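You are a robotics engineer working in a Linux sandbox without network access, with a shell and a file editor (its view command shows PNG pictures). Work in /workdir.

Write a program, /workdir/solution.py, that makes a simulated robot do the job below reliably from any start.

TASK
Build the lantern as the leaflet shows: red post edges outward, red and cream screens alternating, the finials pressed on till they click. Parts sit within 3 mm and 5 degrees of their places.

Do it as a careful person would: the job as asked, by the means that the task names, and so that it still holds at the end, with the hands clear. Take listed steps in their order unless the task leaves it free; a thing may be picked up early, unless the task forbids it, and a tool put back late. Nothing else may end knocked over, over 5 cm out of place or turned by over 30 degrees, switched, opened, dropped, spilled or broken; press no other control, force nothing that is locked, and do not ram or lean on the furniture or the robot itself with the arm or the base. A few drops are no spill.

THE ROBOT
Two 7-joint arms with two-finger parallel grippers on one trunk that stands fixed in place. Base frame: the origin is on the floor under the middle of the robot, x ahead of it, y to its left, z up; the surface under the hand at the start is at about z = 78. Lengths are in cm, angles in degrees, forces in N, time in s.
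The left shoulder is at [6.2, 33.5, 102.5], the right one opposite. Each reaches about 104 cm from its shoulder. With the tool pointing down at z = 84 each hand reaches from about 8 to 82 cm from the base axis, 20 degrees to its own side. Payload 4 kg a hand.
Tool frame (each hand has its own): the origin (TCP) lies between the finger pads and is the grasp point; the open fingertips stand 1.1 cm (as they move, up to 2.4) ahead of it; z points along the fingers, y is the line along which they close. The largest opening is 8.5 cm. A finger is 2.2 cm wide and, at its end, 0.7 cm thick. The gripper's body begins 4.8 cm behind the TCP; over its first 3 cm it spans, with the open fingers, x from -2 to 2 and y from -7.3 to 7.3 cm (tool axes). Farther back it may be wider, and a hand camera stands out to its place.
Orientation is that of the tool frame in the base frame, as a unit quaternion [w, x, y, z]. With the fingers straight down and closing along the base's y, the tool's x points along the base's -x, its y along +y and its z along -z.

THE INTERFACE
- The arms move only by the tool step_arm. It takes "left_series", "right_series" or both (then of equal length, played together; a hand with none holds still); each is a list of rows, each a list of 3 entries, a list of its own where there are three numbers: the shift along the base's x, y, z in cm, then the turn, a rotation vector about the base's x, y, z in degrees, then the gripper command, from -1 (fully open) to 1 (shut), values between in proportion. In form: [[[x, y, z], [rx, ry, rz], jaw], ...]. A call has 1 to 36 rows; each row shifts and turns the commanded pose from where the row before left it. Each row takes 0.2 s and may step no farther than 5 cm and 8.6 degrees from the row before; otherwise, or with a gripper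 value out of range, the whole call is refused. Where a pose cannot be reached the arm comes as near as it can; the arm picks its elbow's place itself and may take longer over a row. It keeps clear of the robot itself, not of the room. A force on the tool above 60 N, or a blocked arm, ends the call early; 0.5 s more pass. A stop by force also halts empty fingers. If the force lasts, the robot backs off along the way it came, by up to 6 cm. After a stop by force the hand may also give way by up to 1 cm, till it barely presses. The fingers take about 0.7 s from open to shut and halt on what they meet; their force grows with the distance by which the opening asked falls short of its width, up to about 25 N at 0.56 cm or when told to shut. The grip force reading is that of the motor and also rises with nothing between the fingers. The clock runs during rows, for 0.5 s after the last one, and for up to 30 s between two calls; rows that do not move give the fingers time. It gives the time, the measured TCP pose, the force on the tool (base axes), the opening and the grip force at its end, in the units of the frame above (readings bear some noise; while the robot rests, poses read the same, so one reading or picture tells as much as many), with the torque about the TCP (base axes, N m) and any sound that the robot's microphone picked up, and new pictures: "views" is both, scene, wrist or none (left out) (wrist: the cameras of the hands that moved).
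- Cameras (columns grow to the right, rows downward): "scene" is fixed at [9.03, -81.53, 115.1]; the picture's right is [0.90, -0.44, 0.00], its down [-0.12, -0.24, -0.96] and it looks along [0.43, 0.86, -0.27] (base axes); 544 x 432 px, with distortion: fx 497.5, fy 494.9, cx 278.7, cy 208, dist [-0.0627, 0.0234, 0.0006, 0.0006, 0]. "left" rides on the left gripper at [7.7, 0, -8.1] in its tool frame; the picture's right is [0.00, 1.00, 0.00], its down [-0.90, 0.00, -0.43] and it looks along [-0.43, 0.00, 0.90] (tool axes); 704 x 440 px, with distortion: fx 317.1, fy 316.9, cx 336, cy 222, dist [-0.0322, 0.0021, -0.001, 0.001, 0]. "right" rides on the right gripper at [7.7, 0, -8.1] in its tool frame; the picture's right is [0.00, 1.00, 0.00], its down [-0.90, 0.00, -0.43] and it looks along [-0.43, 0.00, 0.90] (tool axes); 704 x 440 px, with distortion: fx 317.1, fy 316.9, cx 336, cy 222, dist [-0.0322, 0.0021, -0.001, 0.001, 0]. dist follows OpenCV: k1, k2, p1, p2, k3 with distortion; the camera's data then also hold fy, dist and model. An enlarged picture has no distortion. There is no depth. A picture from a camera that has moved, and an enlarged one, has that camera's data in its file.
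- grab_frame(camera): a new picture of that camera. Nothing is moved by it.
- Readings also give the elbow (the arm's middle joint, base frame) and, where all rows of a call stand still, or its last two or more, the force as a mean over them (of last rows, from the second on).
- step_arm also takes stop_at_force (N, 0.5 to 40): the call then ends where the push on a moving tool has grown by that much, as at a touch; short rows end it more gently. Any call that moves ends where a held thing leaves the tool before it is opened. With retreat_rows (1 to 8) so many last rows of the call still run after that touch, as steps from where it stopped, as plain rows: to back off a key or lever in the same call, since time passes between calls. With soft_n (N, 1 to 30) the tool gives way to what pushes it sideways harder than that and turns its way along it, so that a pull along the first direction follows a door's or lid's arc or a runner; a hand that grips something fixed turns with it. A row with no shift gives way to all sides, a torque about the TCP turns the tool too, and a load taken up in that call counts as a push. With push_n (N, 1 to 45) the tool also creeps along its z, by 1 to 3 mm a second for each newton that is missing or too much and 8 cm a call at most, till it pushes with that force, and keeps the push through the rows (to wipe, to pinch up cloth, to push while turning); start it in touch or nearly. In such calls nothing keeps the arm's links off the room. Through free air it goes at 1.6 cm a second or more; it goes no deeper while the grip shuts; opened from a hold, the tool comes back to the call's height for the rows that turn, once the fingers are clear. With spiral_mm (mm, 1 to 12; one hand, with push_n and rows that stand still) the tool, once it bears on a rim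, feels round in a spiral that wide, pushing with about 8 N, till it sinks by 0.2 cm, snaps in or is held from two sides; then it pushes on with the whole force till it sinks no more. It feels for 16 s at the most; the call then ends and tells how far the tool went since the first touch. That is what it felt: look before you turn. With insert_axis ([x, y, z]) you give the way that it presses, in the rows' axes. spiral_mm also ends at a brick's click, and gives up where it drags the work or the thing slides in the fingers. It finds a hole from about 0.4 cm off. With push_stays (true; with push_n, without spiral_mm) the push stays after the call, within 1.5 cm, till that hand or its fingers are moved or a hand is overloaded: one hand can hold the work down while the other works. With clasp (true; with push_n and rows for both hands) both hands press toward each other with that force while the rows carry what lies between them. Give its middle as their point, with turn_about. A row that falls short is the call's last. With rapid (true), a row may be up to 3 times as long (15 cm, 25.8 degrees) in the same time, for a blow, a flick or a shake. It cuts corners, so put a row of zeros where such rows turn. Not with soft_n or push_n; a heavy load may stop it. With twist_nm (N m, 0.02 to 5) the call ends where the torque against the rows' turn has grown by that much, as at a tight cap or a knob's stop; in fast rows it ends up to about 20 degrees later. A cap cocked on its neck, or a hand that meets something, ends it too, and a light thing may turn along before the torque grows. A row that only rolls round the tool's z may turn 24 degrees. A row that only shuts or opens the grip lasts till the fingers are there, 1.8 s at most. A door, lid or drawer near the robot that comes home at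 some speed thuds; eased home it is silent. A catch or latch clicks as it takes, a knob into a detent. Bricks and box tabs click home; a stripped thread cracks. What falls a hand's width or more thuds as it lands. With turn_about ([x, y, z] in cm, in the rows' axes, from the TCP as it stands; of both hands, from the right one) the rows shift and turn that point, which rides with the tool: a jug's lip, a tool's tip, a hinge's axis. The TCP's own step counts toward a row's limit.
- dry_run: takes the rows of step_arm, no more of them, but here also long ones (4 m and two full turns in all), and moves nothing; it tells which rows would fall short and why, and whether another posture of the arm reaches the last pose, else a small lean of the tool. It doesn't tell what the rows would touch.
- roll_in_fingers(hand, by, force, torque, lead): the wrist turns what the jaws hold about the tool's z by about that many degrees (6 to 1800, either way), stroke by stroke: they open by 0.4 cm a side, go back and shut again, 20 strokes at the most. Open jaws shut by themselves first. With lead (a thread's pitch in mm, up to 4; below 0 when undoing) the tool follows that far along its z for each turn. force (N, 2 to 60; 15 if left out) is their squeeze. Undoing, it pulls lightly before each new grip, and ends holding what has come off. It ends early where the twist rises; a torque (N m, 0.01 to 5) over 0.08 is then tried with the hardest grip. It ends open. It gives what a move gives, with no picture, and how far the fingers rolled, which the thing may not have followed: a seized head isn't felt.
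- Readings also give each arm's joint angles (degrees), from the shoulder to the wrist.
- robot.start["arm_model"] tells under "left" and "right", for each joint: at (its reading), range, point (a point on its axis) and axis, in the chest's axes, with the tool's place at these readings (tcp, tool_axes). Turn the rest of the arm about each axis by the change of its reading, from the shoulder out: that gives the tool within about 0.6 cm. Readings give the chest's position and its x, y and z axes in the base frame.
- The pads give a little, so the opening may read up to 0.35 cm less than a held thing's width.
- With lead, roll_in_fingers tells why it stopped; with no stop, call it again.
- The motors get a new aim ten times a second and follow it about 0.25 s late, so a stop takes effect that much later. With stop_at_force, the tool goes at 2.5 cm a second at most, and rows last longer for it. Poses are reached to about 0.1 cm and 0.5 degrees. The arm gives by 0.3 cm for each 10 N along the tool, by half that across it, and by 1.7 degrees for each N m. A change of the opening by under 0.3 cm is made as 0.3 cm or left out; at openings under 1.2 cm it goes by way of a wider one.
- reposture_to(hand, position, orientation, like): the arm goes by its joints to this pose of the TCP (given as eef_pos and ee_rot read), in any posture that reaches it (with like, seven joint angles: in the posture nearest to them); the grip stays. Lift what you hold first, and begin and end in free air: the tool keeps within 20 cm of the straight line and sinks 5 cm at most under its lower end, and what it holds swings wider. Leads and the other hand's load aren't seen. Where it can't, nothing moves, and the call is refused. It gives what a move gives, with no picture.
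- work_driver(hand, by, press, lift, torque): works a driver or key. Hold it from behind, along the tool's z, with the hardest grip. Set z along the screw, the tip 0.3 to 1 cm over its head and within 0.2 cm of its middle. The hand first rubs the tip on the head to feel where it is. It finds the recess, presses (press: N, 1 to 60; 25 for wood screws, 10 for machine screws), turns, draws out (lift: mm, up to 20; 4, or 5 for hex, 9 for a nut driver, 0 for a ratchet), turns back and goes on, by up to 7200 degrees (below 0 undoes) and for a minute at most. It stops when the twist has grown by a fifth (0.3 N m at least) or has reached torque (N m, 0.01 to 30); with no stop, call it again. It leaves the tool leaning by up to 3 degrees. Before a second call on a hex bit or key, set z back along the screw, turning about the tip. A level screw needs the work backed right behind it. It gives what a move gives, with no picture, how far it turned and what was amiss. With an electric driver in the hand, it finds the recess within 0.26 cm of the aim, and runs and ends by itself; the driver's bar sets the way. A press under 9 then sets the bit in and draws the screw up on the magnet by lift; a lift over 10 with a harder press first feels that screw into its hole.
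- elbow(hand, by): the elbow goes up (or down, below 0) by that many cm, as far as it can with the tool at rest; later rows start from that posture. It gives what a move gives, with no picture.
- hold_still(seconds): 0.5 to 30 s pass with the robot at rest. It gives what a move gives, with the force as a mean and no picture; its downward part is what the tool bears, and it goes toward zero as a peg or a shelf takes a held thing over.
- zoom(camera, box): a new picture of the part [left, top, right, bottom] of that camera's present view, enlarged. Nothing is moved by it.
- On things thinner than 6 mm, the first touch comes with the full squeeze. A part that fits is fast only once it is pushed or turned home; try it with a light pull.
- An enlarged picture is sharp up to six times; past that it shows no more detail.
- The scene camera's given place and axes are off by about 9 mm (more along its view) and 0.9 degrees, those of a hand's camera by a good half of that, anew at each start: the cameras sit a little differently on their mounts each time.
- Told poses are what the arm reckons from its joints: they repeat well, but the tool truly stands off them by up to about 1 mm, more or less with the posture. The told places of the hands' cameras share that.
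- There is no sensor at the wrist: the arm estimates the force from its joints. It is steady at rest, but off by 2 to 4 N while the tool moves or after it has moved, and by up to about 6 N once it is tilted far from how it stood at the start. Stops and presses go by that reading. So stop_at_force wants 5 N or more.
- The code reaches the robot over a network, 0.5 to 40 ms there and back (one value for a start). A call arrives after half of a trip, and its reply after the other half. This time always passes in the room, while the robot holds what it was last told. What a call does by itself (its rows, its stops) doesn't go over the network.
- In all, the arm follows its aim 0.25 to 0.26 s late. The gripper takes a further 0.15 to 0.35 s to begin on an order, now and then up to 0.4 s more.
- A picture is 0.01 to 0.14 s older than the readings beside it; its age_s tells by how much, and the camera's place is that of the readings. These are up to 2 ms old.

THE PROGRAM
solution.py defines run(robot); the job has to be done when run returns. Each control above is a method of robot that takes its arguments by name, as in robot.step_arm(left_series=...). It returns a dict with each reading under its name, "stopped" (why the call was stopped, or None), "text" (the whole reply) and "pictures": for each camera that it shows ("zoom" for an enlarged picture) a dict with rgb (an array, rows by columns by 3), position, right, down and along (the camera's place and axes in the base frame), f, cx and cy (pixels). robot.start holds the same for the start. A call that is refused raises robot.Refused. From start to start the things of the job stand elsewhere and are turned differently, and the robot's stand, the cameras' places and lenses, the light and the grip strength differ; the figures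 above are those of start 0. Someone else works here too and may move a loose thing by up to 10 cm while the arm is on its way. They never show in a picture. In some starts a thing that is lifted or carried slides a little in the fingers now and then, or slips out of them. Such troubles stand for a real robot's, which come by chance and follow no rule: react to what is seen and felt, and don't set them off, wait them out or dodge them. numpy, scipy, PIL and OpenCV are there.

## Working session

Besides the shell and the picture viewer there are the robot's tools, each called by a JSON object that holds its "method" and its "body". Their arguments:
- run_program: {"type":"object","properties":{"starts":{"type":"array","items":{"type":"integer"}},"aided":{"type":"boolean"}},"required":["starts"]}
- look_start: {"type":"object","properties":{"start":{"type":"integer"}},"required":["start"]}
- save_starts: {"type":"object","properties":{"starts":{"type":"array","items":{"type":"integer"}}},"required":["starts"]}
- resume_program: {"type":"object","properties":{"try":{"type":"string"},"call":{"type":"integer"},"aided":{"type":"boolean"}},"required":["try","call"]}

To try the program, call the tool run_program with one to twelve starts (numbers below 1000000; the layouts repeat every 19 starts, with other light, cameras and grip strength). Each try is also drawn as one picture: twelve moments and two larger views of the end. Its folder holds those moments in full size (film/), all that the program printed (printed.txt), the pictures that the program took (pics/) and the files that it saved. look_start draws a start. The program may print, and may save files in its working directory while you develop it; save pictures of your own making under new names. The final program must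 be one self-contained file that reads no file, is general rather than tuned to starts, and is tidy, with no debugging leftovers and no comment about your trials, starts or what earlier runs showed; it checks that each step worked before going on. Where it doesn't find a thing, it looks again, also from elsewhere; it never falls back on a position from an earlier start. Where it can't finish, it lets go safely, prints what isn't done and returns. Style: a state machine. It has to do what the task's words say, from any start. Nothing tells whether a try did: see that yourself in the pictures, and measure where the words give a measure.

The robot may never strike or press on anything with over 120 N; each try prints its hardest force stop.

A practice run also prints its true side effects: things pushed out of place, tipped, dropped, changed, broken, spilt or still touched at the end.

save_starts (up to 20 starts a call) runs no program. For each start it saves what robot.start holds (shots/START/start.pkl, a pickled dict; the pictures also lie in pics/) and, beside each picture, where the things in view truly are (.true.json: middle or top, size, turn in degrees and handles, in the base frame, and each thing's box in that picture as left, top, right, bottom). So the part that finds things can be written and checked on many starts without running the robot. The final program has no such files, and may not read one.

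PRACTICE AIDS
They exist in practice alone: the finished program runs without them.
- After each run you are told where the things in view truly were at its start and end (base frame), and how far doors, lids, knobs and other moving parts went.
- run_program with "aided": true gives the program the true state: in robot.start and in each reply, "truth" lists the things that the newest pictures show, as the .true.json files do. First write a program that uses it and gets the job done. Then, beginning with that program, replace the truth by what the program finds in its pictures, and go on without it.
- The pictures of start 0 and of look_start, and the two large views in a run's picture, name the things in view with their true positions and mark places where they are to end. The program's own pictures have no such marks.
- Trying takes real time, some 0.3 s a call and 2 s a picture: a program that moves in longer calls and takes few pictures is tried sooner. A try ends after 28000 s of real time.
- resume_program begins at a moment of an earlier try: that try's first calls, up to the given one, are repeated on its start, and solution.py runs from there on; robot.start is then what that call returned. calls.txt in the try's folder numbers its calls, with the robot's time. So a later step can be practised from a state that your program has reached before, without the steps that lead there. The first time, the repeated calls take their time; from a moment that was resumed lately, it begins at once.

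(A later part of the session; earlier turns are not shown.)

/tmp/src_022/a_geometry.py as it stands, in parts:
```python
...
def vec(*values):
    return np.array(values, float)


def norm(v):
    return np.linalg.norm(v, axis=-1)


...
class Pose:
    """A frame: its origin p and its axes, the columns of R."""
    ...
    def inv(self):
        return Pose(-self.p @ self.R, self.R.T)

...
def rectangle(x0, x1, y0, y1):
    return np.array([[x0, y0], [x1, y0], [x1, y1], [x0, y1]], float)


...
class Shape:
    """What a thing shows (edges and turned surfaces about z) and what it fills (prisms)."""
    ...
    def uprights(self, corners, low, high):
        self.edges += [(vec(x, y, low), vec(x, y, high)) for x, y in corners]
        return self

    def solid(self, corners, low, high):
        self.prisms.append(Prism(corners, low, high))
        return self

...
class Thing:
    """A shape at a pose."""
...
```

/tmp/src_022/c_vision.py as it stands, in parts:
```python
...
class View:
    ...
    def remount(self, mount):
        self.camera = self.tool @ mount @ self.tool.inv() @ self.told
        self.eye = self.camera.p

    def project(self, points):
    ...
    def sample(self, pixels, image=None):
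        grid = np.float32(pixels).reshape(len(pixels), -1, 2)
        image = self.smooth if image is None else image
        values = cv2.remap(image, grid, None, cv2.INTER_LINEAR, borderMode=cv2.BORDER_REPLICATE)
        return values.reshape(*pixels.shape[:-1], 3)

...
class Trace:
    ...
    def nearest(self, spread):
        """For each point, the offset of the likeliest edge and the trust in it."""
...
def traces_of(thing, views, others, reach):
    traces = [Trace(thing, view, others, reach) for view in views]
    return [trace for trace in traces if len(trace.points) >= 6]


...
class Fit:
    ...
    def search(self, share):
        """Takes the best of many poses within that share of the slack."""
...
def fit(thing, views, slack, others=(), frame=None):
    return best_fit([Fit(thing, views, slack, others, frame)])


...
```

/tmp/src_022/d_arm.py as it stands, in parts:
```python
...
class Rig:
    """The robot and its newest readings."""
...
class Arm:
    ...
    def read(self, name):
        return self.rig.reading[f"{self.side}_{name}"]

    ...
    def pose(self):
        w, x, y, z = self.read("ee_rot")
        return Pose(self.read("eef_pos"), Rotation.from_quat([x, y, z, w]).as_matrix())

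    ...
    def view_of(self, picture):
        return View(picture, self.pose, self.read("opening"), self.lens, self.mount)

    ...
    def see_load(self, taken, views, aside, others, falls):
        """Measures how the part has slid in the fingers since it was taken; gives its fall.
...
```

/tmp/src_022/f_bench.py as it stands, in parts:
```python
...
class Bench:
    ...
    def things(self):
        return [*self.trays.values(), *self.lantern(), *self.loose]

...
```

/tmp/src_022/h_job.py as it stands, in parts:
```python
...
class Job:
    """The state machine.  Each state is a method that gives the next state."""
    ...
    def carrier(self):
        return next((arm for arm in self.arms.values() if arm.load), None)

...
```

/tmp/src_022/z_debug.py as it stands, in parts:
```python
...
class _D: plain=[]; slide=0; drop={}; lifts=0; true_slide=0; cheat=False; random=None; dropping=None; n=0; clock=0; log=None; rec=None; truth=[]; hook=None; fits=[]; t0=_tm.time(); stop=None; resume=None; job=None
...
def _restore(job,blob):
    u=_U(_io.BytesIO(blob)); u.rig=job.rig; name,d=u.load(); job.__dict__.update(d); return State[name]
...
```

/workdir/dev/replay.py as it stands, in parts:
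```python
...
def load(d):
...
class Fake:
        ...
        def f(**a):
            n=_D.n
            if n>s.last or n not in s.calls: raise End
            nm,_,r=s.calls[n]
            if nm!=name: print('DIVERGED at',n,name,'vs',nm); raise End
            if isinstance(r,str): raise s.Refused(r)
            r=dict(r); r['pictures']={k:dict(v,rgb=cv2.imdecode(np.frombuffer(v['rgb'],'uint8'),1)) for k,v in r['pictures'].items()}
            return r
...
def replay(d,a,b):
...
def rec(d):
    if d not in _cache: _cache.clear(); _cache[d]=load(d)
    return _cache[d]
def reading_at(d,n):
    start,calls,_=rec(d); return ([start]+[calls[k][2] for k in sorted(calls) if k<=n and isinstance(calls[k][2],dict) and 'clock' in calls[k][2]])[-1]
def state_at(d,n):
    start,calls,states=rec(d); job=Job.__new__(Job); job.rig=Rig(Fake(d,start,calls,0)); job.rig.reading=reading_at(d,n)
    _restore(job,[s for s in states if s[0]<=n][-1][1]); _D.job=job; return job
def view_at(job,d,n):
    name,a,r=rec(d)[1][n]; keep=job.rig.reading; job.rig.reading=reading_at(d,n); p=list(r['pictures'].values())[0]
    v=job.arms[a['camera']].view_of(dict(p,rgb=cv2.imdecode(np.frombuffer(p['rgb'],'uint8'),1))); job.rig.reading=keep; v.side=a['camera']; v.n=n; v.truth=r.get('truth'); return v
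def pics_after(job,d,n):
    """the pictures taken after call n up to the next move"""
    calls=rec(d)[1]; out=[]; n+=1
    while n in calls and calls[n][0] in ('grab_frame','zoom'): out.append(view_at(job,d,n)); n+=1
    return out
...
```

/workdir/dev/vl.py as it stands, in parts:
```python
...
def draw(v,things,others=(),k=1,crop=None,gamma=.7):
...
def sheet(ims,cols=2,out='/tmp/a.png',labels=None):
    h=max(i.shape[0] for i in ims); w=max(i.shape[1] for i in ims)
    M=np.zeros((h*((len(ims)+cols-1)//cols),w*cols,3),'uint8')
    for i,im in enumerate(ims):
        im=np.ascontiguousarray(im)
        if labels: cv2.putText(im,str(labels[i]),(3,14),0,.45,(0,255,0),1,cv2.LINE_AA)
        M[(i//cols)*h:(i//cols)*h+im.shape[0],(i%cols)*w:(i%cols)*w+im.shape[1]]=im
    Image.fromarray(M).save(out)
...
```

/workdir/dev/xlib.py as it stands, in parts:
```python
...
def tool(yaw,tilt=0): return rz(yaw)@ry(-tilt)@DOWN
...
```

```bash
cd /workdir; cat > /tmp/s1.py <<'EOF'
import re,glob,sys,numpy as np
np.set_printoptions(precision=2,suppress=True,linewidth=200)
def arr(s): return np.array([float(x) for x in s.replace(',',' ').split()])
for d in sorted(sum([glob.glob('/workdir/runs/%s*'%p) for p in sys.argv[1:]],[])):
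    L=open(d+'/log.txt').read().replace('array','').split('\n'); R={}; miss={}
    for i,l in enumerate(L):
        m=re.search(r"see_load.*\('(\w+) .*'slid', \(\[(.*?)\]\), \(\[(.*?)\]\)",l)
        if m: R.setdefault(m[1],[]).append(np.r_[arr(m[2]),arr(m[3])]); k=m[1]
        if 'MISS' in l: miss[k]=miss.get(k,0)+1
    print(d.split('/')[-1],' | '.join('%s x%5.2f y%5.2f rx%5.2f m%d'%(k[:4],*np.median(R[k],0)[[0,1,3]],miss.get(k,0)) for k in ('POST','SCREEN','RING','FINIAL') if k in R))
EOF
python3 /tmp/s1.py 019 021 022; grep -n "def fingers_shape" -B12 -A22 src/b_shapes.py
```

```text
019_start11 POST x 0.06 y-0.07 rx-0.13 m2 | SCRE x-0.01 y 0.03 rx 0.03 m0 | RING x-0.01 y 0.01 rx 0.05 m0 | FINI x-0.04 y-0.10 rx 0.04 m0
019_start12 POST x 0.04 y-0.08 rx-0.15 m0 | SCRE x-0.10 y 0.04 rx 0.04 m0 | RING x-0.04 y 0.02 rx 0.06 m0 | FINI x-0.03 y-0.11 rx 0.03 m0
019_start16 POST x-0.03 y 0.03 rx 0.19 m0 | SCRE x-0.04 y-0.06 rx 0.06 m4 | RING x-0.10 y-0.03 rx 0.15 m0 | FINI x-0.04 y 0.01 rx 0.00 m0
019_start17 POST x 0.10 y 0.08 rx-0.06 m23
019_start20 POST x 0.02 y 0.00 rx-0.13 m0 | SCRE x-0.06 y-0.07 rx-0.14 m0 | RING x-0.08 y-0.10 rx 0.00 m1 | FINI x-0.01 y 0.00 rx 0.01 m0
019_start21 POST x-0.01 y 0.01 rx-0.06 m0 | SCRE x 0.06 y-0.01 rx 0.17 m18
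019_start22 
019_start23 POST x 0.04 y-0.01 rx 0.03 m0 | SCRE x-0.02 y-0.01 rx-0.03 m5 | RING x-0.05 y 0.01 rx-0.01 m0 | FINI x-0.01 y-0.02 rx 0.00 m0
019_start24 POST x 0.00 y-0.02 rx 0.10 m0 | SCRE x-0.04 y 0.03 rx 0.00 m0 | RING x 0.04 y 0.01 rx 0.01 m0 | FINI x-0.06 y-0.03 rx 0.01 m0
019_start25 
021_start12 POST x-0.04 y-0.09 rx-0.23 m0 | SCRE x-0.04 y 0.02 rx-0.08 m0 | RING x 0.02 y 0.00 rx 0.02 m0 | FINI x-0.04 y-0.12 rx 0.11 m0
021_start17 POST x 0.01 y 0.10 rx 0.28 m0 | SCRE x-0.04 y 0.05 rx 0.02 m0 | RING x 0.00 y 0.03 rx 0.01 m0 | FINI x-0.06 y 0.10 rx-0.08 m0
021_start21 POST x-0.02 y 0.01 rx-0.10 m0 | SCRE x-0.07 y 0.07 rx-0.02 m0
021_start22 POST x 0.02 y 0.03 rx 0.13 m1 | SCRE x-0.06 y 0.07 rx 0.07 m0 | RING x-0.01 y 0.10 rx 0.02 m0 | FINI x-0.28 y 0.00 rx 0.01 m18
021_start23 
021_start25 POST x-0.01 y-0.04 rx 0.07 m0 | SCRE x 0.04 y 0.02 rx 0.09 m18
021_start26 POST x 0.00 y-0.07 rx-0.18 m1 | SCRE x-0.04 y-0.04 rx 0.03 m4 | RING x-0.02 y-0.03 rx-0.03 m0 | FINI x-0.07 y-0.10 rx 0.10 m0
021_start27 POST x 0.03 y-0.03 rx-0.15 m0 | SCRE x-0.04 y 0.03 rx-0.03 m0 | RING x-0.03 y 0.00 rx-0.04 m0 | FINI x-0.05 y-0.04 rx 0.03 m0
021_start28 POST x 0.03 y 0.01 rx 0.15 m0 | SCRE x 0.00 y 0.04 rx 0.03 m0 | RING x-0.01 y 0.03 rx-0.04 m0 | FINI x-0.03 y-0.01 rx-0.01 m0
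021_start29 POST x 0.01 y 0.00 rx-0.05 m0 | SCRE x-0.02 y-0.10 rx 0.06 m1 | RING x-0.03 y-0.13 rx 0.07 m0 | FINI x-0.01 y 0.01 rx 0.00 m0
022_start21 POST x 0.02 y 0.00 rx-0.06 m0 | SCRE x-0.06 y 0.04 rx-0.04 m0 | RING x-0.06 y 0.03 rx 0.01 m0 | FINI x-0.05 y 0.02 rx 0.00 m0
022_start23 POST x-0.03 y 0.01 rx 0.15 m0 | SCRE x-0.05 y 0.04 rx-0.08 m3 | RING x-0.07 y 0.00 rx 0.02 m0 | FINI x-0.04 y 0.01 rx-0.03 m0
022_start25 POST x-0.02 y-0.01 rx-0.11 m0 | SCRE x 0.01 y 0.12 rx-0.05 m1 | RING x 0.11 y 0.03 rx 0.02 m0 | FINI x-0.04 y-0.04 rx 0.04 m0
022_start30 POST x 0.00 y 0.00 rx-0.15 m0 | SCRE x-0.01 y 0.00 rx 0.01 m0 | RING x 0.00 y-0.04 rx-0.02 m0 | FINI x-0.06 y-0.01 rx 0.01 m0
022_start31 POST x-0.03 y-0.01 rx 0.09 m0 | SCRE x-0.04 y-0.17 rx 0.07 m21 | RING x 0.05 y 0.08 rx-0.03 m0 | FINI x 0.00 y-0.03 rx 0.04 m0
022_start32 POST x-0.04 y 0.04 rx 0.16 m0 | SCRE x-0.09 y-0.08 rx 0.01 m1 | RING x-0.06 y-0.07 rx 0.00 m0 | FINI x-0.03 y 0.02 rx-0.01 m0
022_start33 POST x-0.01 y-0.04 rx-0.20 m0 | SCRE x-0.02 y 0.02 rx 0.08 m0 | RING x 0.03 y 0.04 rx 0.00 m0 | FINI x-0.01 y-0.04 rx 0.03 m0
022_start34 POST x-0.02 y-0.01 rx-0.12 m0 | SCRE x-0.05 y-0.02 rx 0.06 m2 | RING x-0.06 y-0.01 rx-0.04 m0 | FINI x-0.01 y-0.01 rx-0.01 m0
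022_start35 POST x 0.34 y-0.06 rx-0.23 m18
022_start36 POST x 0.01 y-0.05 rx 0.04 m1 | SCRE x 0.44 y 0.06 rx-0.08 m10 | RING x 0.07 y 0.06 rx 0.06 m0 | FINI x-0.06 y-0.07 rx 0.06 m0
022_start37 POST x 0.01 y-0.01 rx-0.10 m0 | SCRE x-0.04 y-0.12 rx 0.16 m2 | RING x-0.03 y-0.10 rx 0.19 m0 | FINI x-0.04 y-0.03 rx 0.02 m0
022_start38 POST x 0.01 y 0.04 rx 0.07 m0 | SCRE x 0.01 y 0.02 rx 0.09 m1 | RING x 0.02 y 0.03 rx-0.01 m0 | FINI x-0.02 y 0.00 rx 0.00 m7
121-
122-HAND = Shape().solid(rectangle(-5, 10, -8, 8), -36, 3)
123-UNKNOWN = Shape().solid(rectangle(0, 120, -90, 90), 0, 24)      # what may stand on a table not yet seen
124-OPEN = 8.5
125-
126-
127-def fingertip(opening):
128-    """How far the fingertips stand ahead of the TCP."""
129-    return math.sqrt(5.715 ** 2 - (opening / 2 - 0.6) ** 2) - 3.295
130-
131-
132-@functools.lru_cache(maxsize=64)
133:def fingers_shape(opening):
134-    """The two fingers as they block the hand camera's view, in the tool frame."""
135-    shape, tip, inner = Shape(), fingertip(opening), opening / 2
136-    for sign in (1, -1):
137-        for half, y0, y1, z0, z1 in ((1.1, inner, inner + 0.65, tip - 3.8, tip),
138-                                     (0.75, inner, inner + 1.25, tip - 4.2, tip - 0.65),
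139-                                     (1.4, inner, inner + 2.6, tip - 8, tip - 3.6),
140-                                     (1.95, inner + 1.6, 7.3, -10, tip - 4.2)):
141-            shape.solid(rectangle(-half, half, *sorted((sign * y0, sign * y1))), z0, z1)
142-    return shape
143-
144-
145-@functools.lru_cache(maxsize=64)
146-def hand_balls(opening):
147-    """The hand as balls (x, y, z, radius) in the tool frame; the pads' corners are sharp."""
148-    tip, inner, balls = fingertip(opening), opening / 2, []
149-    knuckle = vec(6.0, -6.2 - 2.5 * opening / OPEN)
150-    for sign in (1, -1):
151-        balls += [(x, sign * (inner + y), tip - z, 0) for x in np.linspace(-1.1, 1.1, 7)
152-                  for y in (0, 0.33, 0.65) for z in (0, 0.6, 1.3, 2.4, 3.8) if z == 0 or y != 0.33]
153-        balls += [(x, sign * (inner + 1.25), tip - z, 0) for x in (-0.75, 0, 0.75) for z in (0.65, 1.5, 3)]
154-        balls += [(x, sign * y, z, 1.0) for x in (-0.9, 0.9)
155-                  for y, z in np.linspace(vec(inner + 1.4, tip - 4.8), knuckle, 5)]
```

```bash
cd /workdir; cat > /tmp/v12.py <<'EOF'
import sys; B=sys.argv[1:]; sys.argv=['x']
exec(open('/workdir/dev/replay.py').read())
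ims=[]
for d,n in (('022_start31',16),('022_start33',27)):
    start,calls,states=rec(d); job=state_at(d,states[0][0])
    ns=[k for k in sorted(calls) if calls[k][0]=='grab_frame' and abs(k-n)<9]
    v=view_at(job,d,ns[len(ns)//2]); im=(255*(v.rgb/255)**.55).astype('uint8')[270:440,:]
    ims.append(cv2.resize(np.hstack([im[:,40:260],im[:,420:640]]),None,fx=3.4,fy=3.4,interpolation=cv2.INTER_CUBIC))
sheet(ims,1)
EOF
rm -f /tmp/a.png; python3 /tmp/v12.py
```

```text
(no output)
```

View /tmp/a.png

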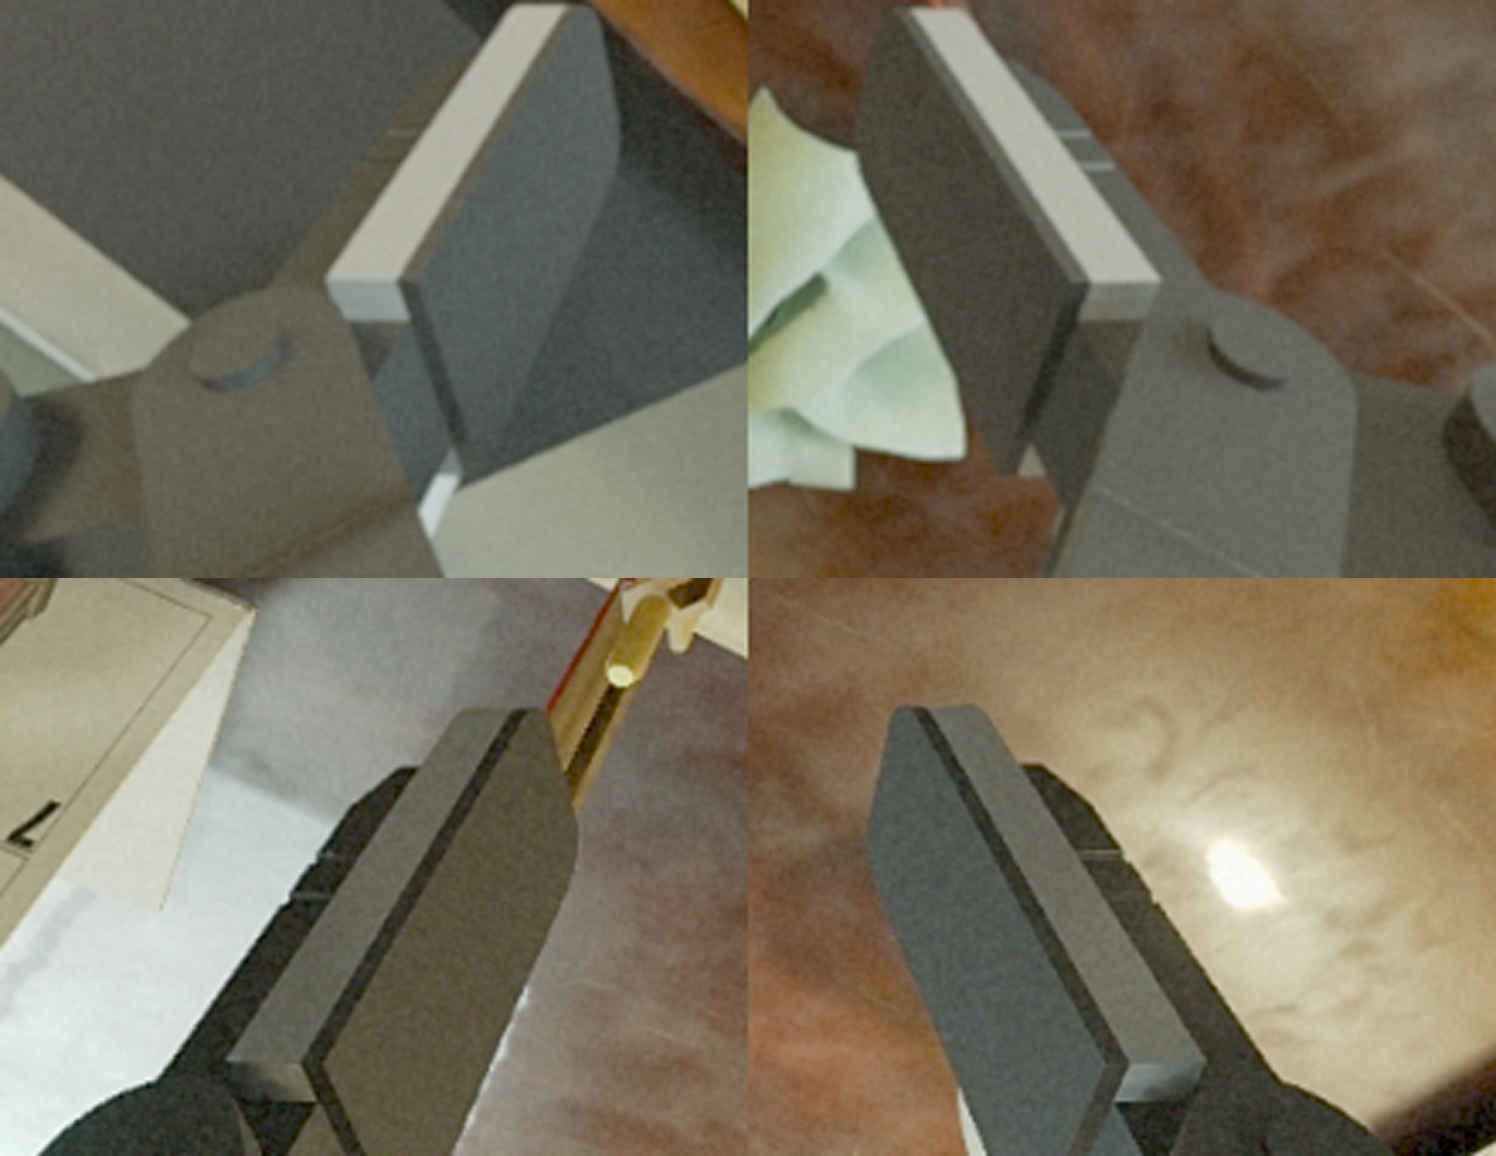

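```bash
cd /workdir; grep -h "see_load" runs/022_start36/log.txt | grep SCREEN | sed -e 's/array//g' | cut -c1-200 | head -9; cat > /tmp/v13.py <<'EOF'
import sys; B=sys.argv[1:]; sys.argv=['x']
exec(open('/workdir/dev/replay.py').read())
ims=[];labels=[]
for spec in B:
    d,n=spec.split(':'); n=int(n)
    job=state_at(d,n); views=pics_after(job,d,n); arm=job.arm=job.carrier()
    own=[v for v in views if v.side==arm.side]; aside=[v for v in views if v.side!=arm.side][-1:]
    job.rig.reading=reading_at(d,n)
    arm.see_load(job.taken,own,aside,job.bench.things(),job.falls)
    for v in own+aside: ims.append(draw(v,[arm.held],job.bench.things())); labels.append('%s #%d'%(d,v.n))
sheet(ims,3,labels=labels)
EOF
grep "== ALIGN" runs/022_start36/log.txt | grep screen | head -4; rm -f /tmp/a.png; python3 /tmp/v13.py 022_start31:311 022_start31:320 022_start36:258  022_start36:267
```

```text
      see_load [0.84] ('SCREEN [ 53.88  -7.58 100.14] az3 ln0.4 ERR[ 0.02 -0.08 -0.06] tyaw-86.0 ttilt0', 'fall 0.00', 'slid', ([-0.02,  0.06, -0.  ]), ([ 0.23, -0.01,  0.61]))
      see_load [0.73] ('SCREEN [ 42.45  -1.45 100.23] az-56 ln0.3 ERR[ 0.44  0.28 -0.07] tyaw-147.0 ttilt0', 'fall 0.00', 'slid', ([0.55, 0.02, 0.01]), ([-0.17, -0.  , -0.38]))
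      see_load [0.72] ('SCREEN [ 41.98  -1.81 100.1 ] az-57 ln0.1 ERR[ 0.48  0.28 -0.1 ] tyaw-148.0 ttilt0', 'fall 0.07', 'slid', ([0.59, 0.03, 0.08]), ([-0.26, -0.  , -0.52]))
      see_load [0.58] ('SCREEN [ 41.83  -1.83 100.24] az-58 ln0.3 ERR[ 0.44  0.14 -0.06] tyaw-148.0 ttilt0', 'fall 0.05', 'slid', ([0.5 , 0.07, 0.06]), ([-0.08, -0.  , -0.03]))
      see_load [0.72] ('SCREEN [ 42.11  -1.85 100.18] az-57 ln0.4 ERR[ 0.47  0.27 -0.12] tyaw-147.0 ttilt0', 'fall 0.09', 'slid', ([0.59, 0.04, 0.11]), ([-0.19, -0.  , -0.65]))
      see_load [0.74] ('SCREEN [ 41.88  -1.88 100.17] az-57 ln0.2 ERR[ 0.36  0.22 -0.13] tyaw-148.0 ttilt0', 'fall 0.06', 'slid', ([0.55, 0.02, 0.08]), ([-0.18, -0.  , -0.48]))
      see_load [0.58] ('SCREEN [ 41.84  -1.86 100.19] az-58 ln0.5 ERR[ 0.45  0.19 -0.11] tyaw-148.0 ttilt1', 'fall 0.07', 'slid', ([0.49, 0.07, 0.09]), ([-0.1 , -0.  , -0.03]))
      see_load [0.86] ('SCREEN [ 44.34  -0.4  100.27] az122 ln0.3 ERR[-0.06  0.03 -0.03] tyaw33.0 ttilt0', 'fall 0.03', 'slid', ([0.07, 0.08, 0.04]), ([ 0.1 , -0.  ,  0.56]))
      see_load [0.81] ('SCREEN [ 44.58 -13.49 100.18] az62 ln0.2 ERR[-0.02  0.03 -0.02] tyaw-27.0 ttilt0', 'fall 0.00', 'slid', ([ 0.06,  0.05, -0.01]), ([ 0.2 , -0.  ,  0.55]))
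== ALIGN #227 t340 real557 red screen@30 
== ALIGN #249 t376 real614 red screen@150 
== ALIGN #258 t388 real633 red screen@150 
== ALIGN #267 t399 real649 red screen@150 
```

View /tmp/a.png

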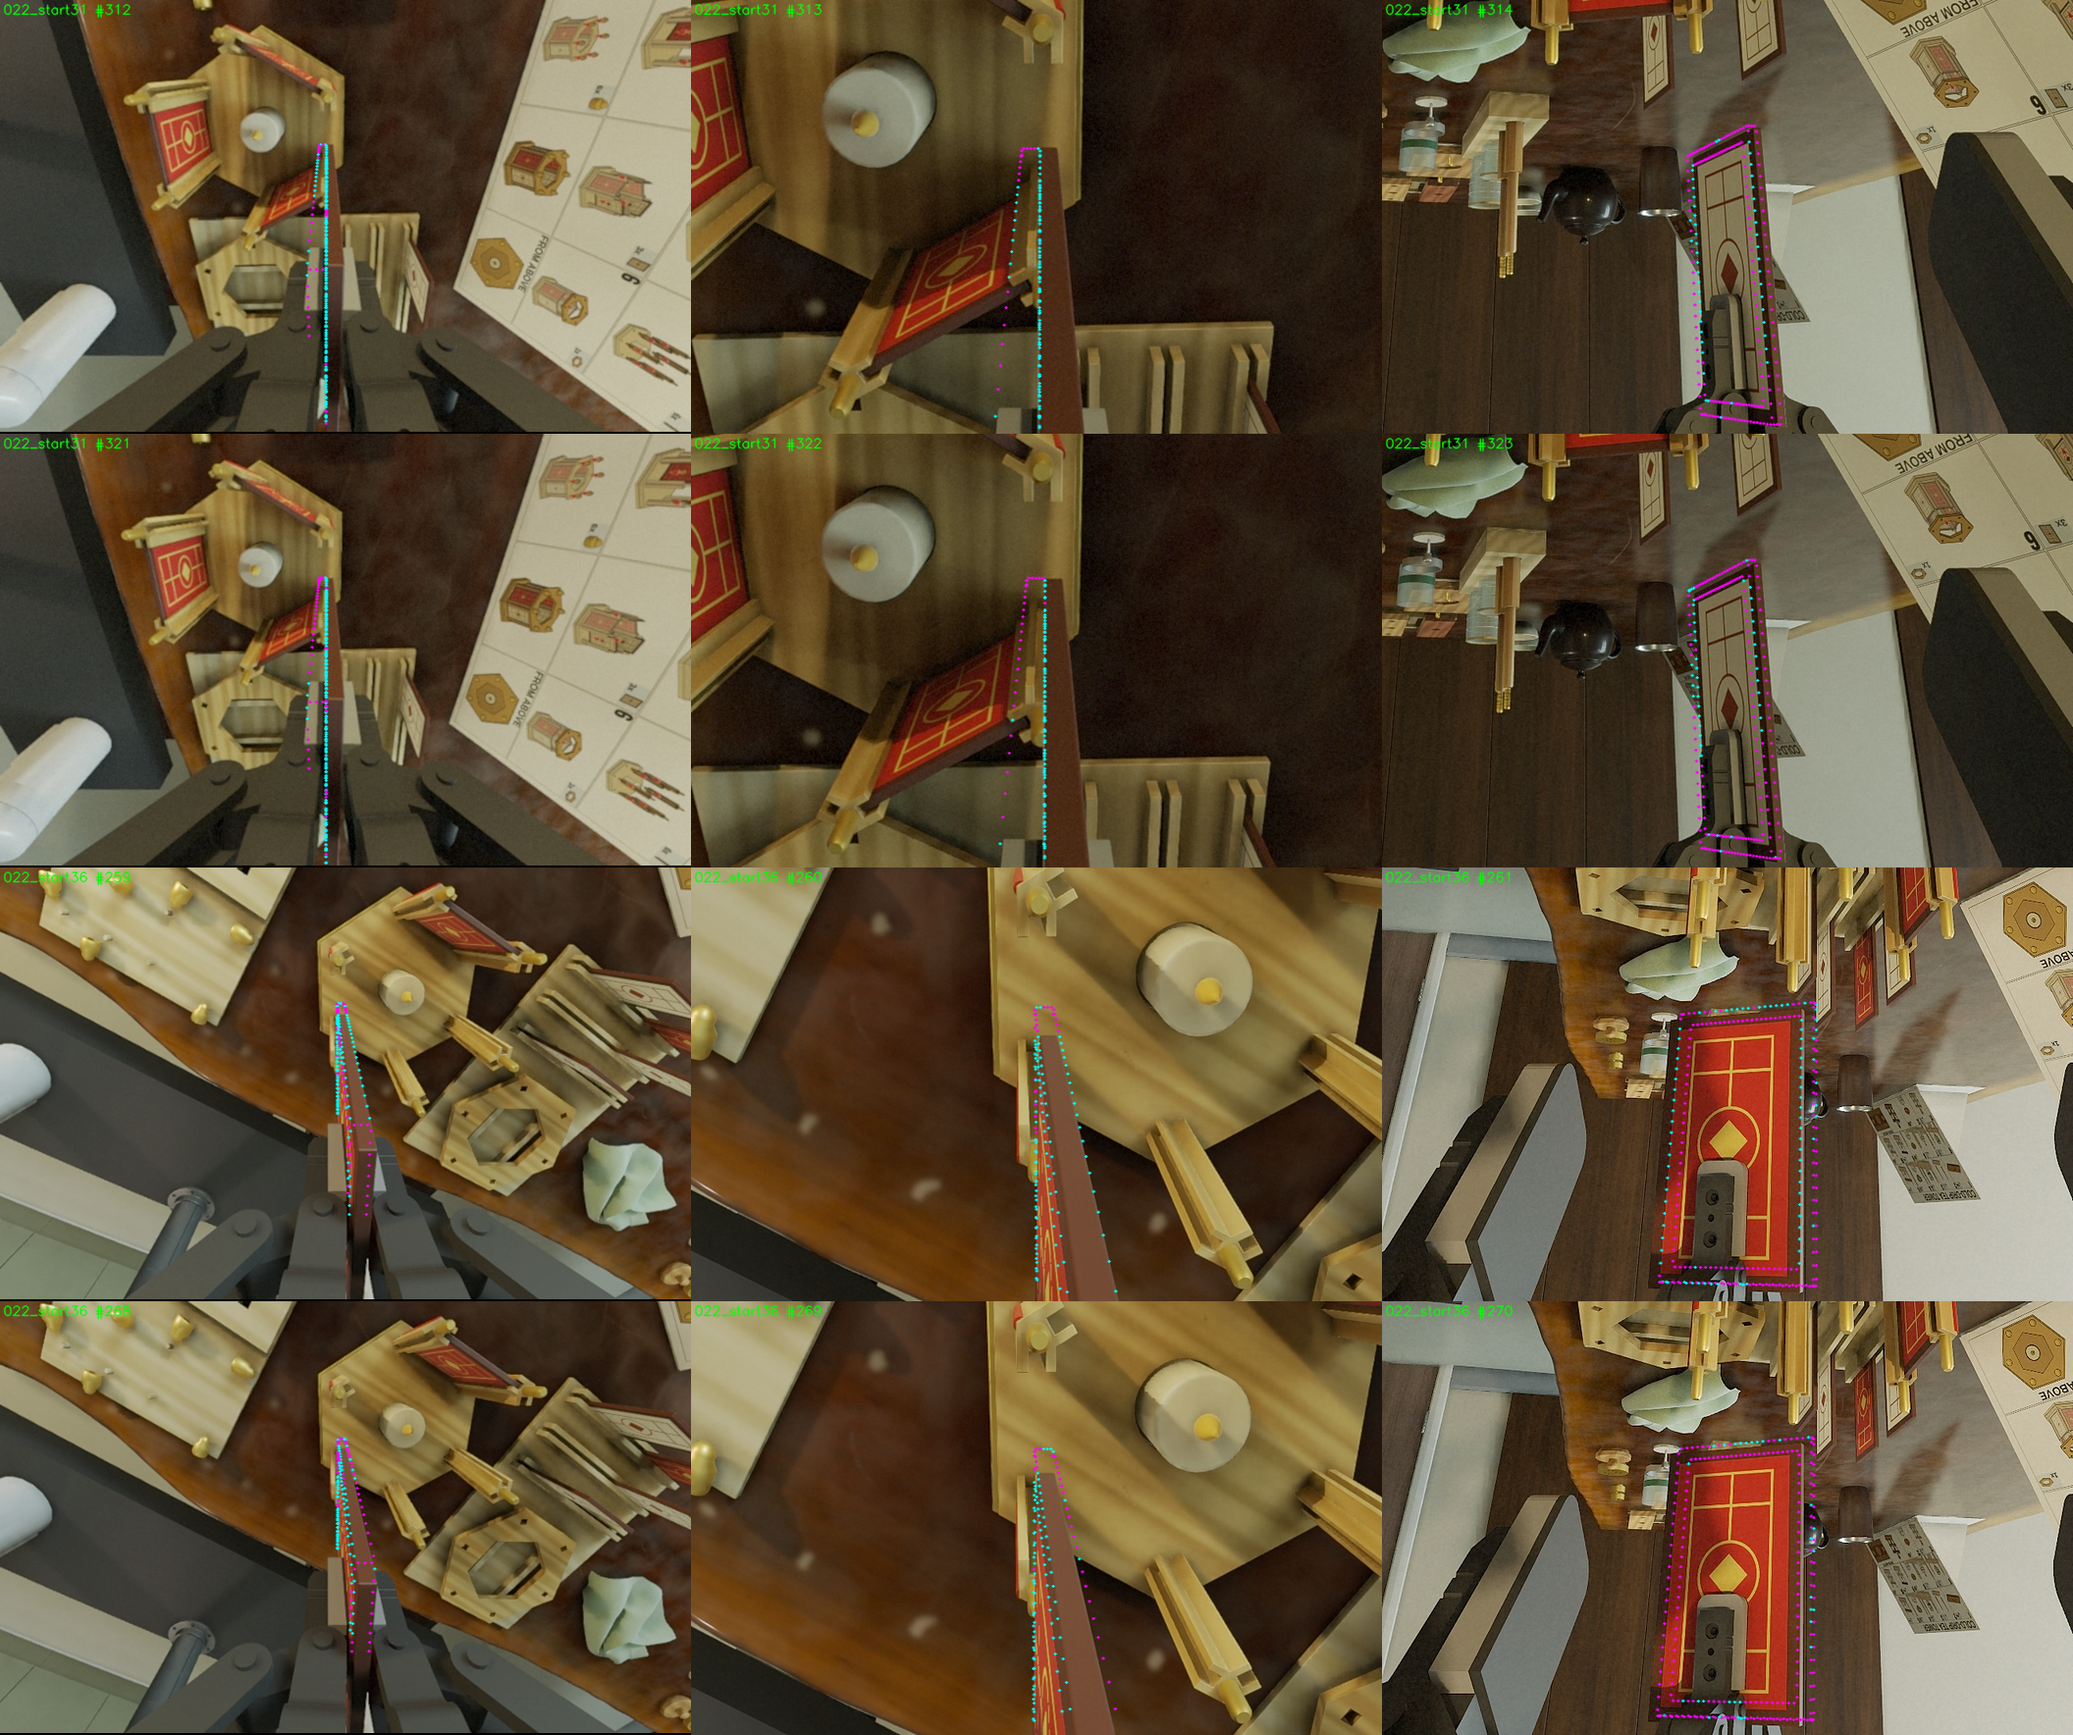

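```bash
cd /workdir; cat > /tmp/x1.py <<'EOF'
# dump the first pictures (survey + calibration) of every run, with the mounts
import sys; B=sys.argv[1:]; sys.argv=['x']
exec(open('/workdir/dev/replay.py').read())
os.makedirs('/tmp/cal',exist_ok=True)
ds=[d for d in sorted(os.listdir('/workdir/runs')) if d[:3] in B[1].split(',')]
for d in ds[int(B[0])::2]:
    if os.path.exists('/tmp/cal/%s.pkl'%d): continue
    start,calls,states=rec(d)
    if not states: continue
    job=state_at(d,states[0][0]); out={}
    for side in ('right','left'):
        ns=[k for k in sorted(calls) if calls[k][0]=='grab_frame' and calls[k][1]['camera']==side and k<=states[0][0]]
        out[side]=[(n,calls[n][2],reading_at(d,n)) for n in ns]
    pickle.dump((states[0][1],start,out),open('/tmp/cal/%s.pkl'%d,'wb'))
EOF
cat > /tmp/cal.py <<'EOF'
import sys; B=sys.argv[1:]; sys.argv=['x']
exec(open('/workdir/dev/replay.py').read())
def cal(d):
    blob,start,out=pickle.load(open('/tmp/cal/%s.pkl'%d,'rb')); job=Job.__new__(Job); job.rig=Rig.__new__(Rig); job.rig.reading=start; _restore(job,blob); _D.job=job; views={}
    for side in out:
        views[side]=[]
        for n,r,reading in out[side]:
            job.rig.reading=reading; p=list(r['pictures'].values())[0]; v=job.arms[side].view_of(dict(p,rgb=cv2.imdecode(np.frombuffer(p['rgb'],'uint8'),1))); v.n=n; v.truth=r.get('truth'); v.opening=reading[side+'_opening']; views[side].append(v)
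    return job,views
CAL=sorted(f[:-4] for f in os.listdir('/tmp/cal'))
EOF
(python3 /tmp/x1.py 0 018,019,021,022 & python3 /tmp/x1.py 1 018,019,021,022; wait); ls /tmp/cal | wc -l
cat > /tmp/x2.py <<'EOF'
exec(open('/tmp/cal.py').read())
y,z=np.meshgrid(np.arange(3.0,6.0,.01),np.arange(2.0,-3.6,-.01)); acc={1:[],-1:[]}; ims=[]; ops=[]
for d in CAL:
    if d in('022_start35','021_start23','021_start25','019_start25'): continue
    job,views=cal(d)
    for side in views:
        ops.append(views[side][0].opening)
        for s in(1,-1):
            g=[]
            for v in views[side][:5]:
                im=v.sample(v.project(v.tool@np.stack([1.1+0*y,s*y,z],-1))); l=np.log(im.mean(-1)+10); g.append(np.hypot(*np.gradient(l)))
            acc[s].append(np.median(g,0))
print(np.round(ops,2))
for s in (1,-1):
    m=np.mean(acc[s],0); ims.append(np.uint8(np.clip(m/m.max()*255,0,255))[...,None].repeat(3,-1))
    for k in (3,10): m=acc[s][k]; ims.append(np.uint8(np.clip(m/m.max()*300,0,255))[...,None].repeat(3,-1))
sheet(ims,6)
EOF
rm -f /tmp/a.png; python3 /tmp/x2.py
```

```text
42
[8.52 8.52 8.52 8.52 8.53 8.53 8.52 8.52 8.52 8.52 8.52 8.52 8.53 8.53 8.51 8.51 8.53 8.53 8.52 8.52 8.52 8.52 8.52 8.52 8.52 8.52 8.51 8.51 8.52 8.52 8.52 8.52 8.53 8.53 8.51 8.51 8.53 8.53 8.52
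 8.52 8.51 8.51 8.52 8.52 8.53 8.53 8.53 8.53 8.53 8.53 8.51 8.51 8.53 8.53 8.52 8.52 8.51 8.51 8.51 8.51 8.53 8.53 8.53 8.53 8.53 8.53 8.51 8.51 8.53 8.53 8.5  8.5  8.52 8.52 8.52 8.52]
```

View /tmp/a.png

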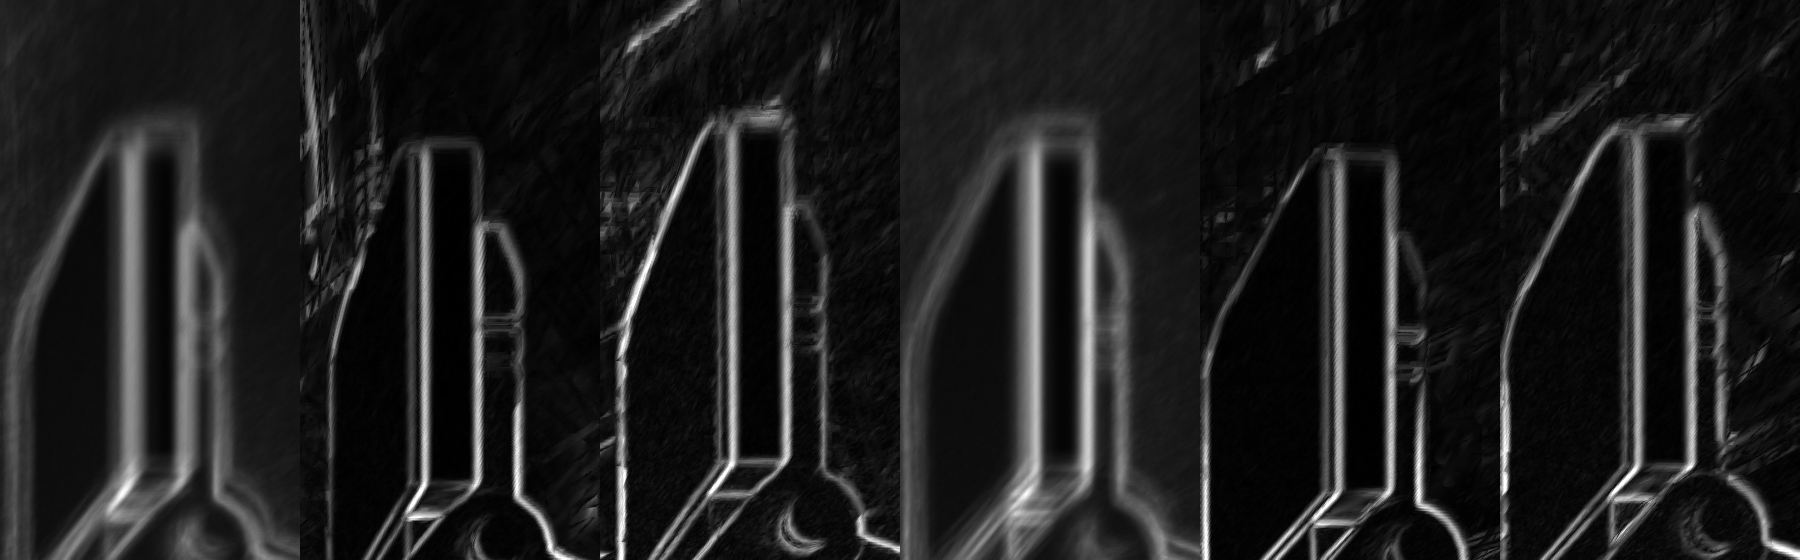

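```bash
cd /workdir; sed -n 60,135p src/a_geometry.py; sed -n 175,260p src/a_geometry.py; sed -n 1,30p src/a_geometry.py
```

```text
def swing(a, b):
    """The shortest rotation that takes direction a to direction b."""
    return turn(unit(np.cross(a, b)) * angle_between(a, b))


def tool_axes(yaw, tilt=0.0):
    """Fingers down, closing across the heading yaw, then tipped toward that heading."""
    return turn([0, 0, yaw]) @ turn([0, -tilt, 0]) @ TOOL_DOWN


class Pose:
    """A frame: its origin p and its axes, the columns of R."""

    def __init__(self, p=(0, 0, 0), R=None):
        self.p = np.array(p, float)
        self.R = np.eye(3) if R is None else R

    @staticmethod
    def flat(p, yaw=0.0):
        return Pose(p, turn([0, 0, yaw]))

    @staticmethod
    def lying(p, direction):
        """A frame whose z lies level along the heading and whose x points up."""
        z = heading(direction)
        return Pose(p, np.column_stack([UP, np.cross(z, UP), z]))

    def __matmul__(self, other):
        if isinstance(other, Pose):
            return Pose(self.p + self.R @ other.p, self.R @ other.R)
        return np.asarray(other, float) @ self.R.T + self.p

    def inv(self):
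        return Pose(-self.p @ self.R, self.R.T)

    def shifted(self, shift):
        return Pose(self.p + shift, self.R)

    def raised(self, height):
        return self.shifted(height * UP)

    def backed(self, distance):
        return self.shifted(-distance * self.axis)

    def spun(self, yaw):
        """Turned about its own z."""
        return Pose(self.p, self.R @ turn([0, 0, yaw]))

    def turned(self, rotation, about):
        return Pose(about + rotation @ (self.p - about), rotation @ self.R)

    def nudged(self, step, frame):
        """Moved by three shifts and three turns in the given frame."""
        return frame @ Pose(step[:3], turn(step[3:])) @ frame.inv() @ self

    def angle_to(self, other):
        return float(norm(rotvec_of(self.R.T @ other.R)))

    @property
    def yaw(self):
        return azimuth(self.R[:, 0])

    @property
    def axis(self):
        return self.R[:, 2]

    @property
    def lean(self):
        return angle_between(self.axis, UP)


def polygon(radius, sides=6, phase=0.0):
    return np.array([radius * heading(phase + 360 * k / sides)[:2] for k in range(sides)])


class Shape:
    """What a thing shows (edges and turned surfaces about z) and what it fills (prisms)."""

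    def __init__(self):
        self.edges, self.profiles, self.prisms = [], [], []

    def loop(self, corners, z):
        points = np.column_stack([corners, np.full(len(corners), float(z))])
        self.edges += list(zip(points, np.roll(points, -1, 0)))
        return self

    def uprights(self, corners, low, high):
        self.edges += [(vec(x, y, low), vec(x, y, high)) for x, y in corners]
        return self

    def solid(self, corners, low, high):
        self.prisms.append(Prism(corners, low, high))
        return self

    def block(self, corners, low, high):
        self.loop(corners, low).loop(corners, high).uprights(corners, low, high)
        return self.solid(corners, low, high)

    def turned(self, profile, centre=(0, 0)):
        """An upright round surface, given as (height, radius) pairs from below."""
        self.profiles.append((np.array(profile, float), vec(*centre, 0)))
        return self

    def add(self, other, pose, shown=True):
        """Joins an upright shape to it, or only what that fills."""
        if shown:
            self.edges += [(pose @ a, pose @ b) for a, b in other.edges]
            self.profiles += [(profile, pose @ centre) for profile, centre in other.profiles]
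        for prism in other.prisms:
            self.solid(placed(prism.plan, pose.yaw) + pose.p[:2], prism.low + pose.p[2], prism.high + pose.p[2])
        return self

    def corners(self):
        return np.vstack([prism.corners for prism in self.prisms])

    def balls(self):
        """Points along the edges of its prisms, as balls without a radius."""
        points = []
        for prism in self.prisms:
            low, high = np.split(prism.corners, 2)
            for a, b in zip([*low, *high, *low], [*np.roll(low, 1, 0), *np.roll(high, 1, 0), *high]):
                points.append(np.linspace(a, b, 2 + int(norm(b - a) / 1.5)))
        points = np.unique(np.vstack(points).round(2), axis=0)
        return np.column_stack([points, np.zeros(len(points))])

    def outline(self, eye, step):
        """Points on its edges and contours as seen from the eye, with their directions."""
        points, tangents = [], []
        if self.edges:
            starts, ends = np.swapaxes(self.edges, 0, 1)
            counts = np.clip(np.rint(norm(ends - starts) / step), 1, 24).astype(int)
            owner = np.repeat(np.arange(len(counts)), counts)
            shares = (np.arange(len(owner)) - (np.cumsum(counts) - counts)[owner] + 0.5) / counts[owner]
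            points.append(starts[owner] + shares[:, None] * (ends - starts)[owner])
            tangents.append(unit(ends - starts)[owner])
        for profile, centre in self.profiles:
            contour = turned_contour(profile, eye - centre, step)
            points.append(contour[0] + centre)
            tangents.append(contour[1])
        return np.vstack(points), np.vstack(tangents)


def cones(profile):
    """For each stretch of a surface about z, the points of the two circles that bound it."""
    rings = [np.column_stack([radius * CIRCLE, np.full(len(CIRCLE), z)]) for z, radius in profile]
    return [np.vstack(pair) for pair in zip(rings, rings[1:])]


def turned_contour(profile, eye, step):
    """The silhouette of a surface about z: the rim of the union of its cones, as seen."""
    forward = unit(vec(0, 0, profile[:, 0].mean()) - eye)
    right = unit(np.cross(forward, vec(0.31, 0.53, 0.79)))
    screen = np.column_stack([right, np.cross(forward, right)])
    points, tangents, outside, hulls = [], [], [], []

    def flatten(world):
        return (world - eye) @ screen / ((world - eye) @ forward)[:, None] * norm(eye)

"""Builds the six-sided lantern in the leaflet's order.

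Candle, posts, red screens, cream screens, top ring, finials.  Things are found by fitting
their outlines to the pictures of the hand cameras, whose mounts are measured first.  Every
part is looked at before it is taken, in the fingers before it is set in, and again after.
Lengths are in cm, angles in degrees, forces in N.
"""
import contextlib
import enum
import functools
import itertools
import math

import cv2
import numpy as np
from scipy import ndimage
from scipy.spatial.transform import Rotation

# ------------------------------------------------------------------------------ geometry

UP = np.array([0.0, 0.0, 1.0])
TOOL_DOWN = np.diag([-1.0, 1.0, -1.0])


def vec(*values):
    return np.array(values, float)


def norm(v):
    return np.linalg.norm(v, axis=-1)
```

```bash
cd /workdir; sed -n 275,312p src/a_geometry.py; cat > /tmp/x3.py <<'EOF'
exec(open('/tmp/cal.py').read())
import copy,time
def make_pads(inner=4.2,plate=4.33,outer=4.88,back=-2.7,tip=0.8,far=-1.1):
    shape=Shape()
    for s in (1,-1):
        shape.solid(rectangle(far,1.1,*sorted((s*inner,s*outer))),back,tip)
        shape.uprights([(1.1,s*inner),(1.1,s*plate),(1.1,s*outer)],back,tip-.3).uprights([(far,s*inner)],back+1,tip-.7)
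        shape.edges+=[(vec(1.1,s*plate,z),vec(1.1,s*outer,z)) for z in (back,tip)]
        shape.edges+=[(vec(1.1,s*y,back),vec(far+.4,s*y,back)) for y in (inner,plate)]
        shape.edges+=[(vec(.6,s*inner,tip+.2),vec(-.6,s*inner,tip+.2))]
    return shape
class NO:
    def hides(s,p,*a): return np.zeros(len(p),bool)
def own(v,mount):
    w=copy.copy(v); w.told=v.tool.inv()@v.told; w.tool=Pose(); w.fingers=NO(); w.remount(mount); return w
if __name__=='__main__' and B and B[0]=='res':
  PADS=make_pads(**eval(B[1]) if len(B)>1 else {}); R={}; T=[]; ims=[]
  for d in CAL:
    if d in('022_start35','021_start23','021_start25','019_start25'): continue
    job,views=cal(d)
    for side in views:
        vs=[own(v,job.arms[side].mount) for v in views[side][:5]]
        t,s=fit(Thing(PADS,Pose()),vs,(.15,.1,.15,0,0,0)); T.append([*t.pose.p,s])
        if len(ims)<4 and side=='right': ims.append(draw(vs[1],[t],k=2)[480:])
        E=np.array(PADS.edges)
        for tr in traces_of(t,vs,(),.1):
            off,w=tr.nearest(1.5); loc=t.pose.inv()@tr.points
            for p,o,ww,rate in zip(loc,off,w,tr.rates):
                dd=E[:,1]-E[:,0]; u=np.clip(((p-E[:,0])*dd).sum(1)/(dd*dd).sum(1),0,1); k=norm(E[:,0]+u[:,None]*dd-p).argmin()
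                n=vec(0,np.sign(p[1]),0) if abs(dd[k][2])>.1 else vec(0,0,1)
                R.setdefault(k,[]).append((o/(rate@n),ww*(abs(o)<3)))
  T=np.array(T); print(T.mean(0),T.std(0),np.sort(T[:,3])[:5])
  for k in sorted(R): a=np.array(R[k]); print(k,E[k].ravel(),'%.3f w %.2f'%(np.average(a[:,0],weights=a[:,1]),a[:,1].mean()))
  sheet(ims,1)
EOF
rm -f /tmp/a.png; python3 /tmp/x3.py res
```

```text
class Thing:
    """A shape at a pose."""

    def __init__(self, shape, pose, colour=None):
        self.shape, self.pose, self.colour = shape, pose, colour

    def at(self, pose):
        return Thing(self.shape, pose, self.colour)

    def distance(self, points):
        local = self.pose.inv() @ points
        return np.min([prism.distance(local) for prism in self.shape.prisms], axis=0)

    def hides(self, points, eye, grow):
        frame = self.pose.inv()
        local, eye = frame @ points, frame @ eye
        return np.any([prism.hides(local, eye, grow) for prism in self.shape.prisms], axis=0)

    @property
    def corners(self):
        return self.pose @ self.shape.corners

    @property
    def middle(self):
        corners = self.shape.corners
        return self.pose @ ((corners.min(0) + corners.max(0)) / 2)

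    @property
    def balls(self):
        return np.column_stack([self.pose @ self.shape.balls[:, :3], self.shape.balls[:, 3]])

    @property
    def lying(self):
        return self.pose.lean > 45


[ 0.   -0.   -0.07  0.83] [0.05 0.06 0.08 0.03] [0.75 0.75 0.77 0.78 0.78]
0 [ 1.1  4.2 -2.7  1.1  4.2  0.5] -0.002 w 0.72
1 [ 1.1   4.33 -2.7   1.1   4.33  0.5 ] 0.020 w 0.98
2 [ 1.1   4.88 -2.7   1.1   4.88  0.5 ] -0.024 w 0.97
3 [-1.1  4.2 -1.7 -1.1  4.2  0.1] 0.019 w 0.88
4 [ 1.1   4.33 -2.7   1.1   4.88 -2.7 ] 0.005 w 0.88
5 [1.1  4.33 0.8  1.1  4.88 0.8 ] -0.077 w 0.84
6 [ 1.1  4.2 -2.7 -0.7  4.2 -2.7] 0.015 w 0.77
7 [ 1.1   4.33 -2.7  -0.7   4.33 -2.7 ] -0.011 w 0.80
8 [ 0.6  4.2  1.  -0.6  4.2  1. ] 0.007 w 0.90
9 [ 1.1 -4.2 -2.7  1.1 -4.2  0.5] -0.002 w 0.76
10 [ 1.1  -4.33 -2.7   1.1  -4.33  0.5 ] 0.019 w 0.99
11 [ 1.1  -4.88 -2.7   1.1  -4.88  0.5 ] -0.025 w 0.98
12 [-1.1 -4.2 -1.7 -1.1 -4.2  0.1] 0.016 w 0.84
13 [ 1.1  -4.33 -2.7   1.1  -4.88 -2.7 ] 0.000 w 0.85
14 [ 1.1  -4.33  0.8   1.1  -4.88  0.8 ] -0.081 w 0.85
15 [ 1.1 -4.2 -2.7 -0.7 -4.2 -2.7] 0.011 w 0.81
16 [ 1.1  -4.33 -2.7  -0.7  -4.33 -2.7 ] -0.011 w 0.83
17 [ 0.6 -4.2  1.  -0.6 -4.2  1. ] 0.007 w 0.88
```

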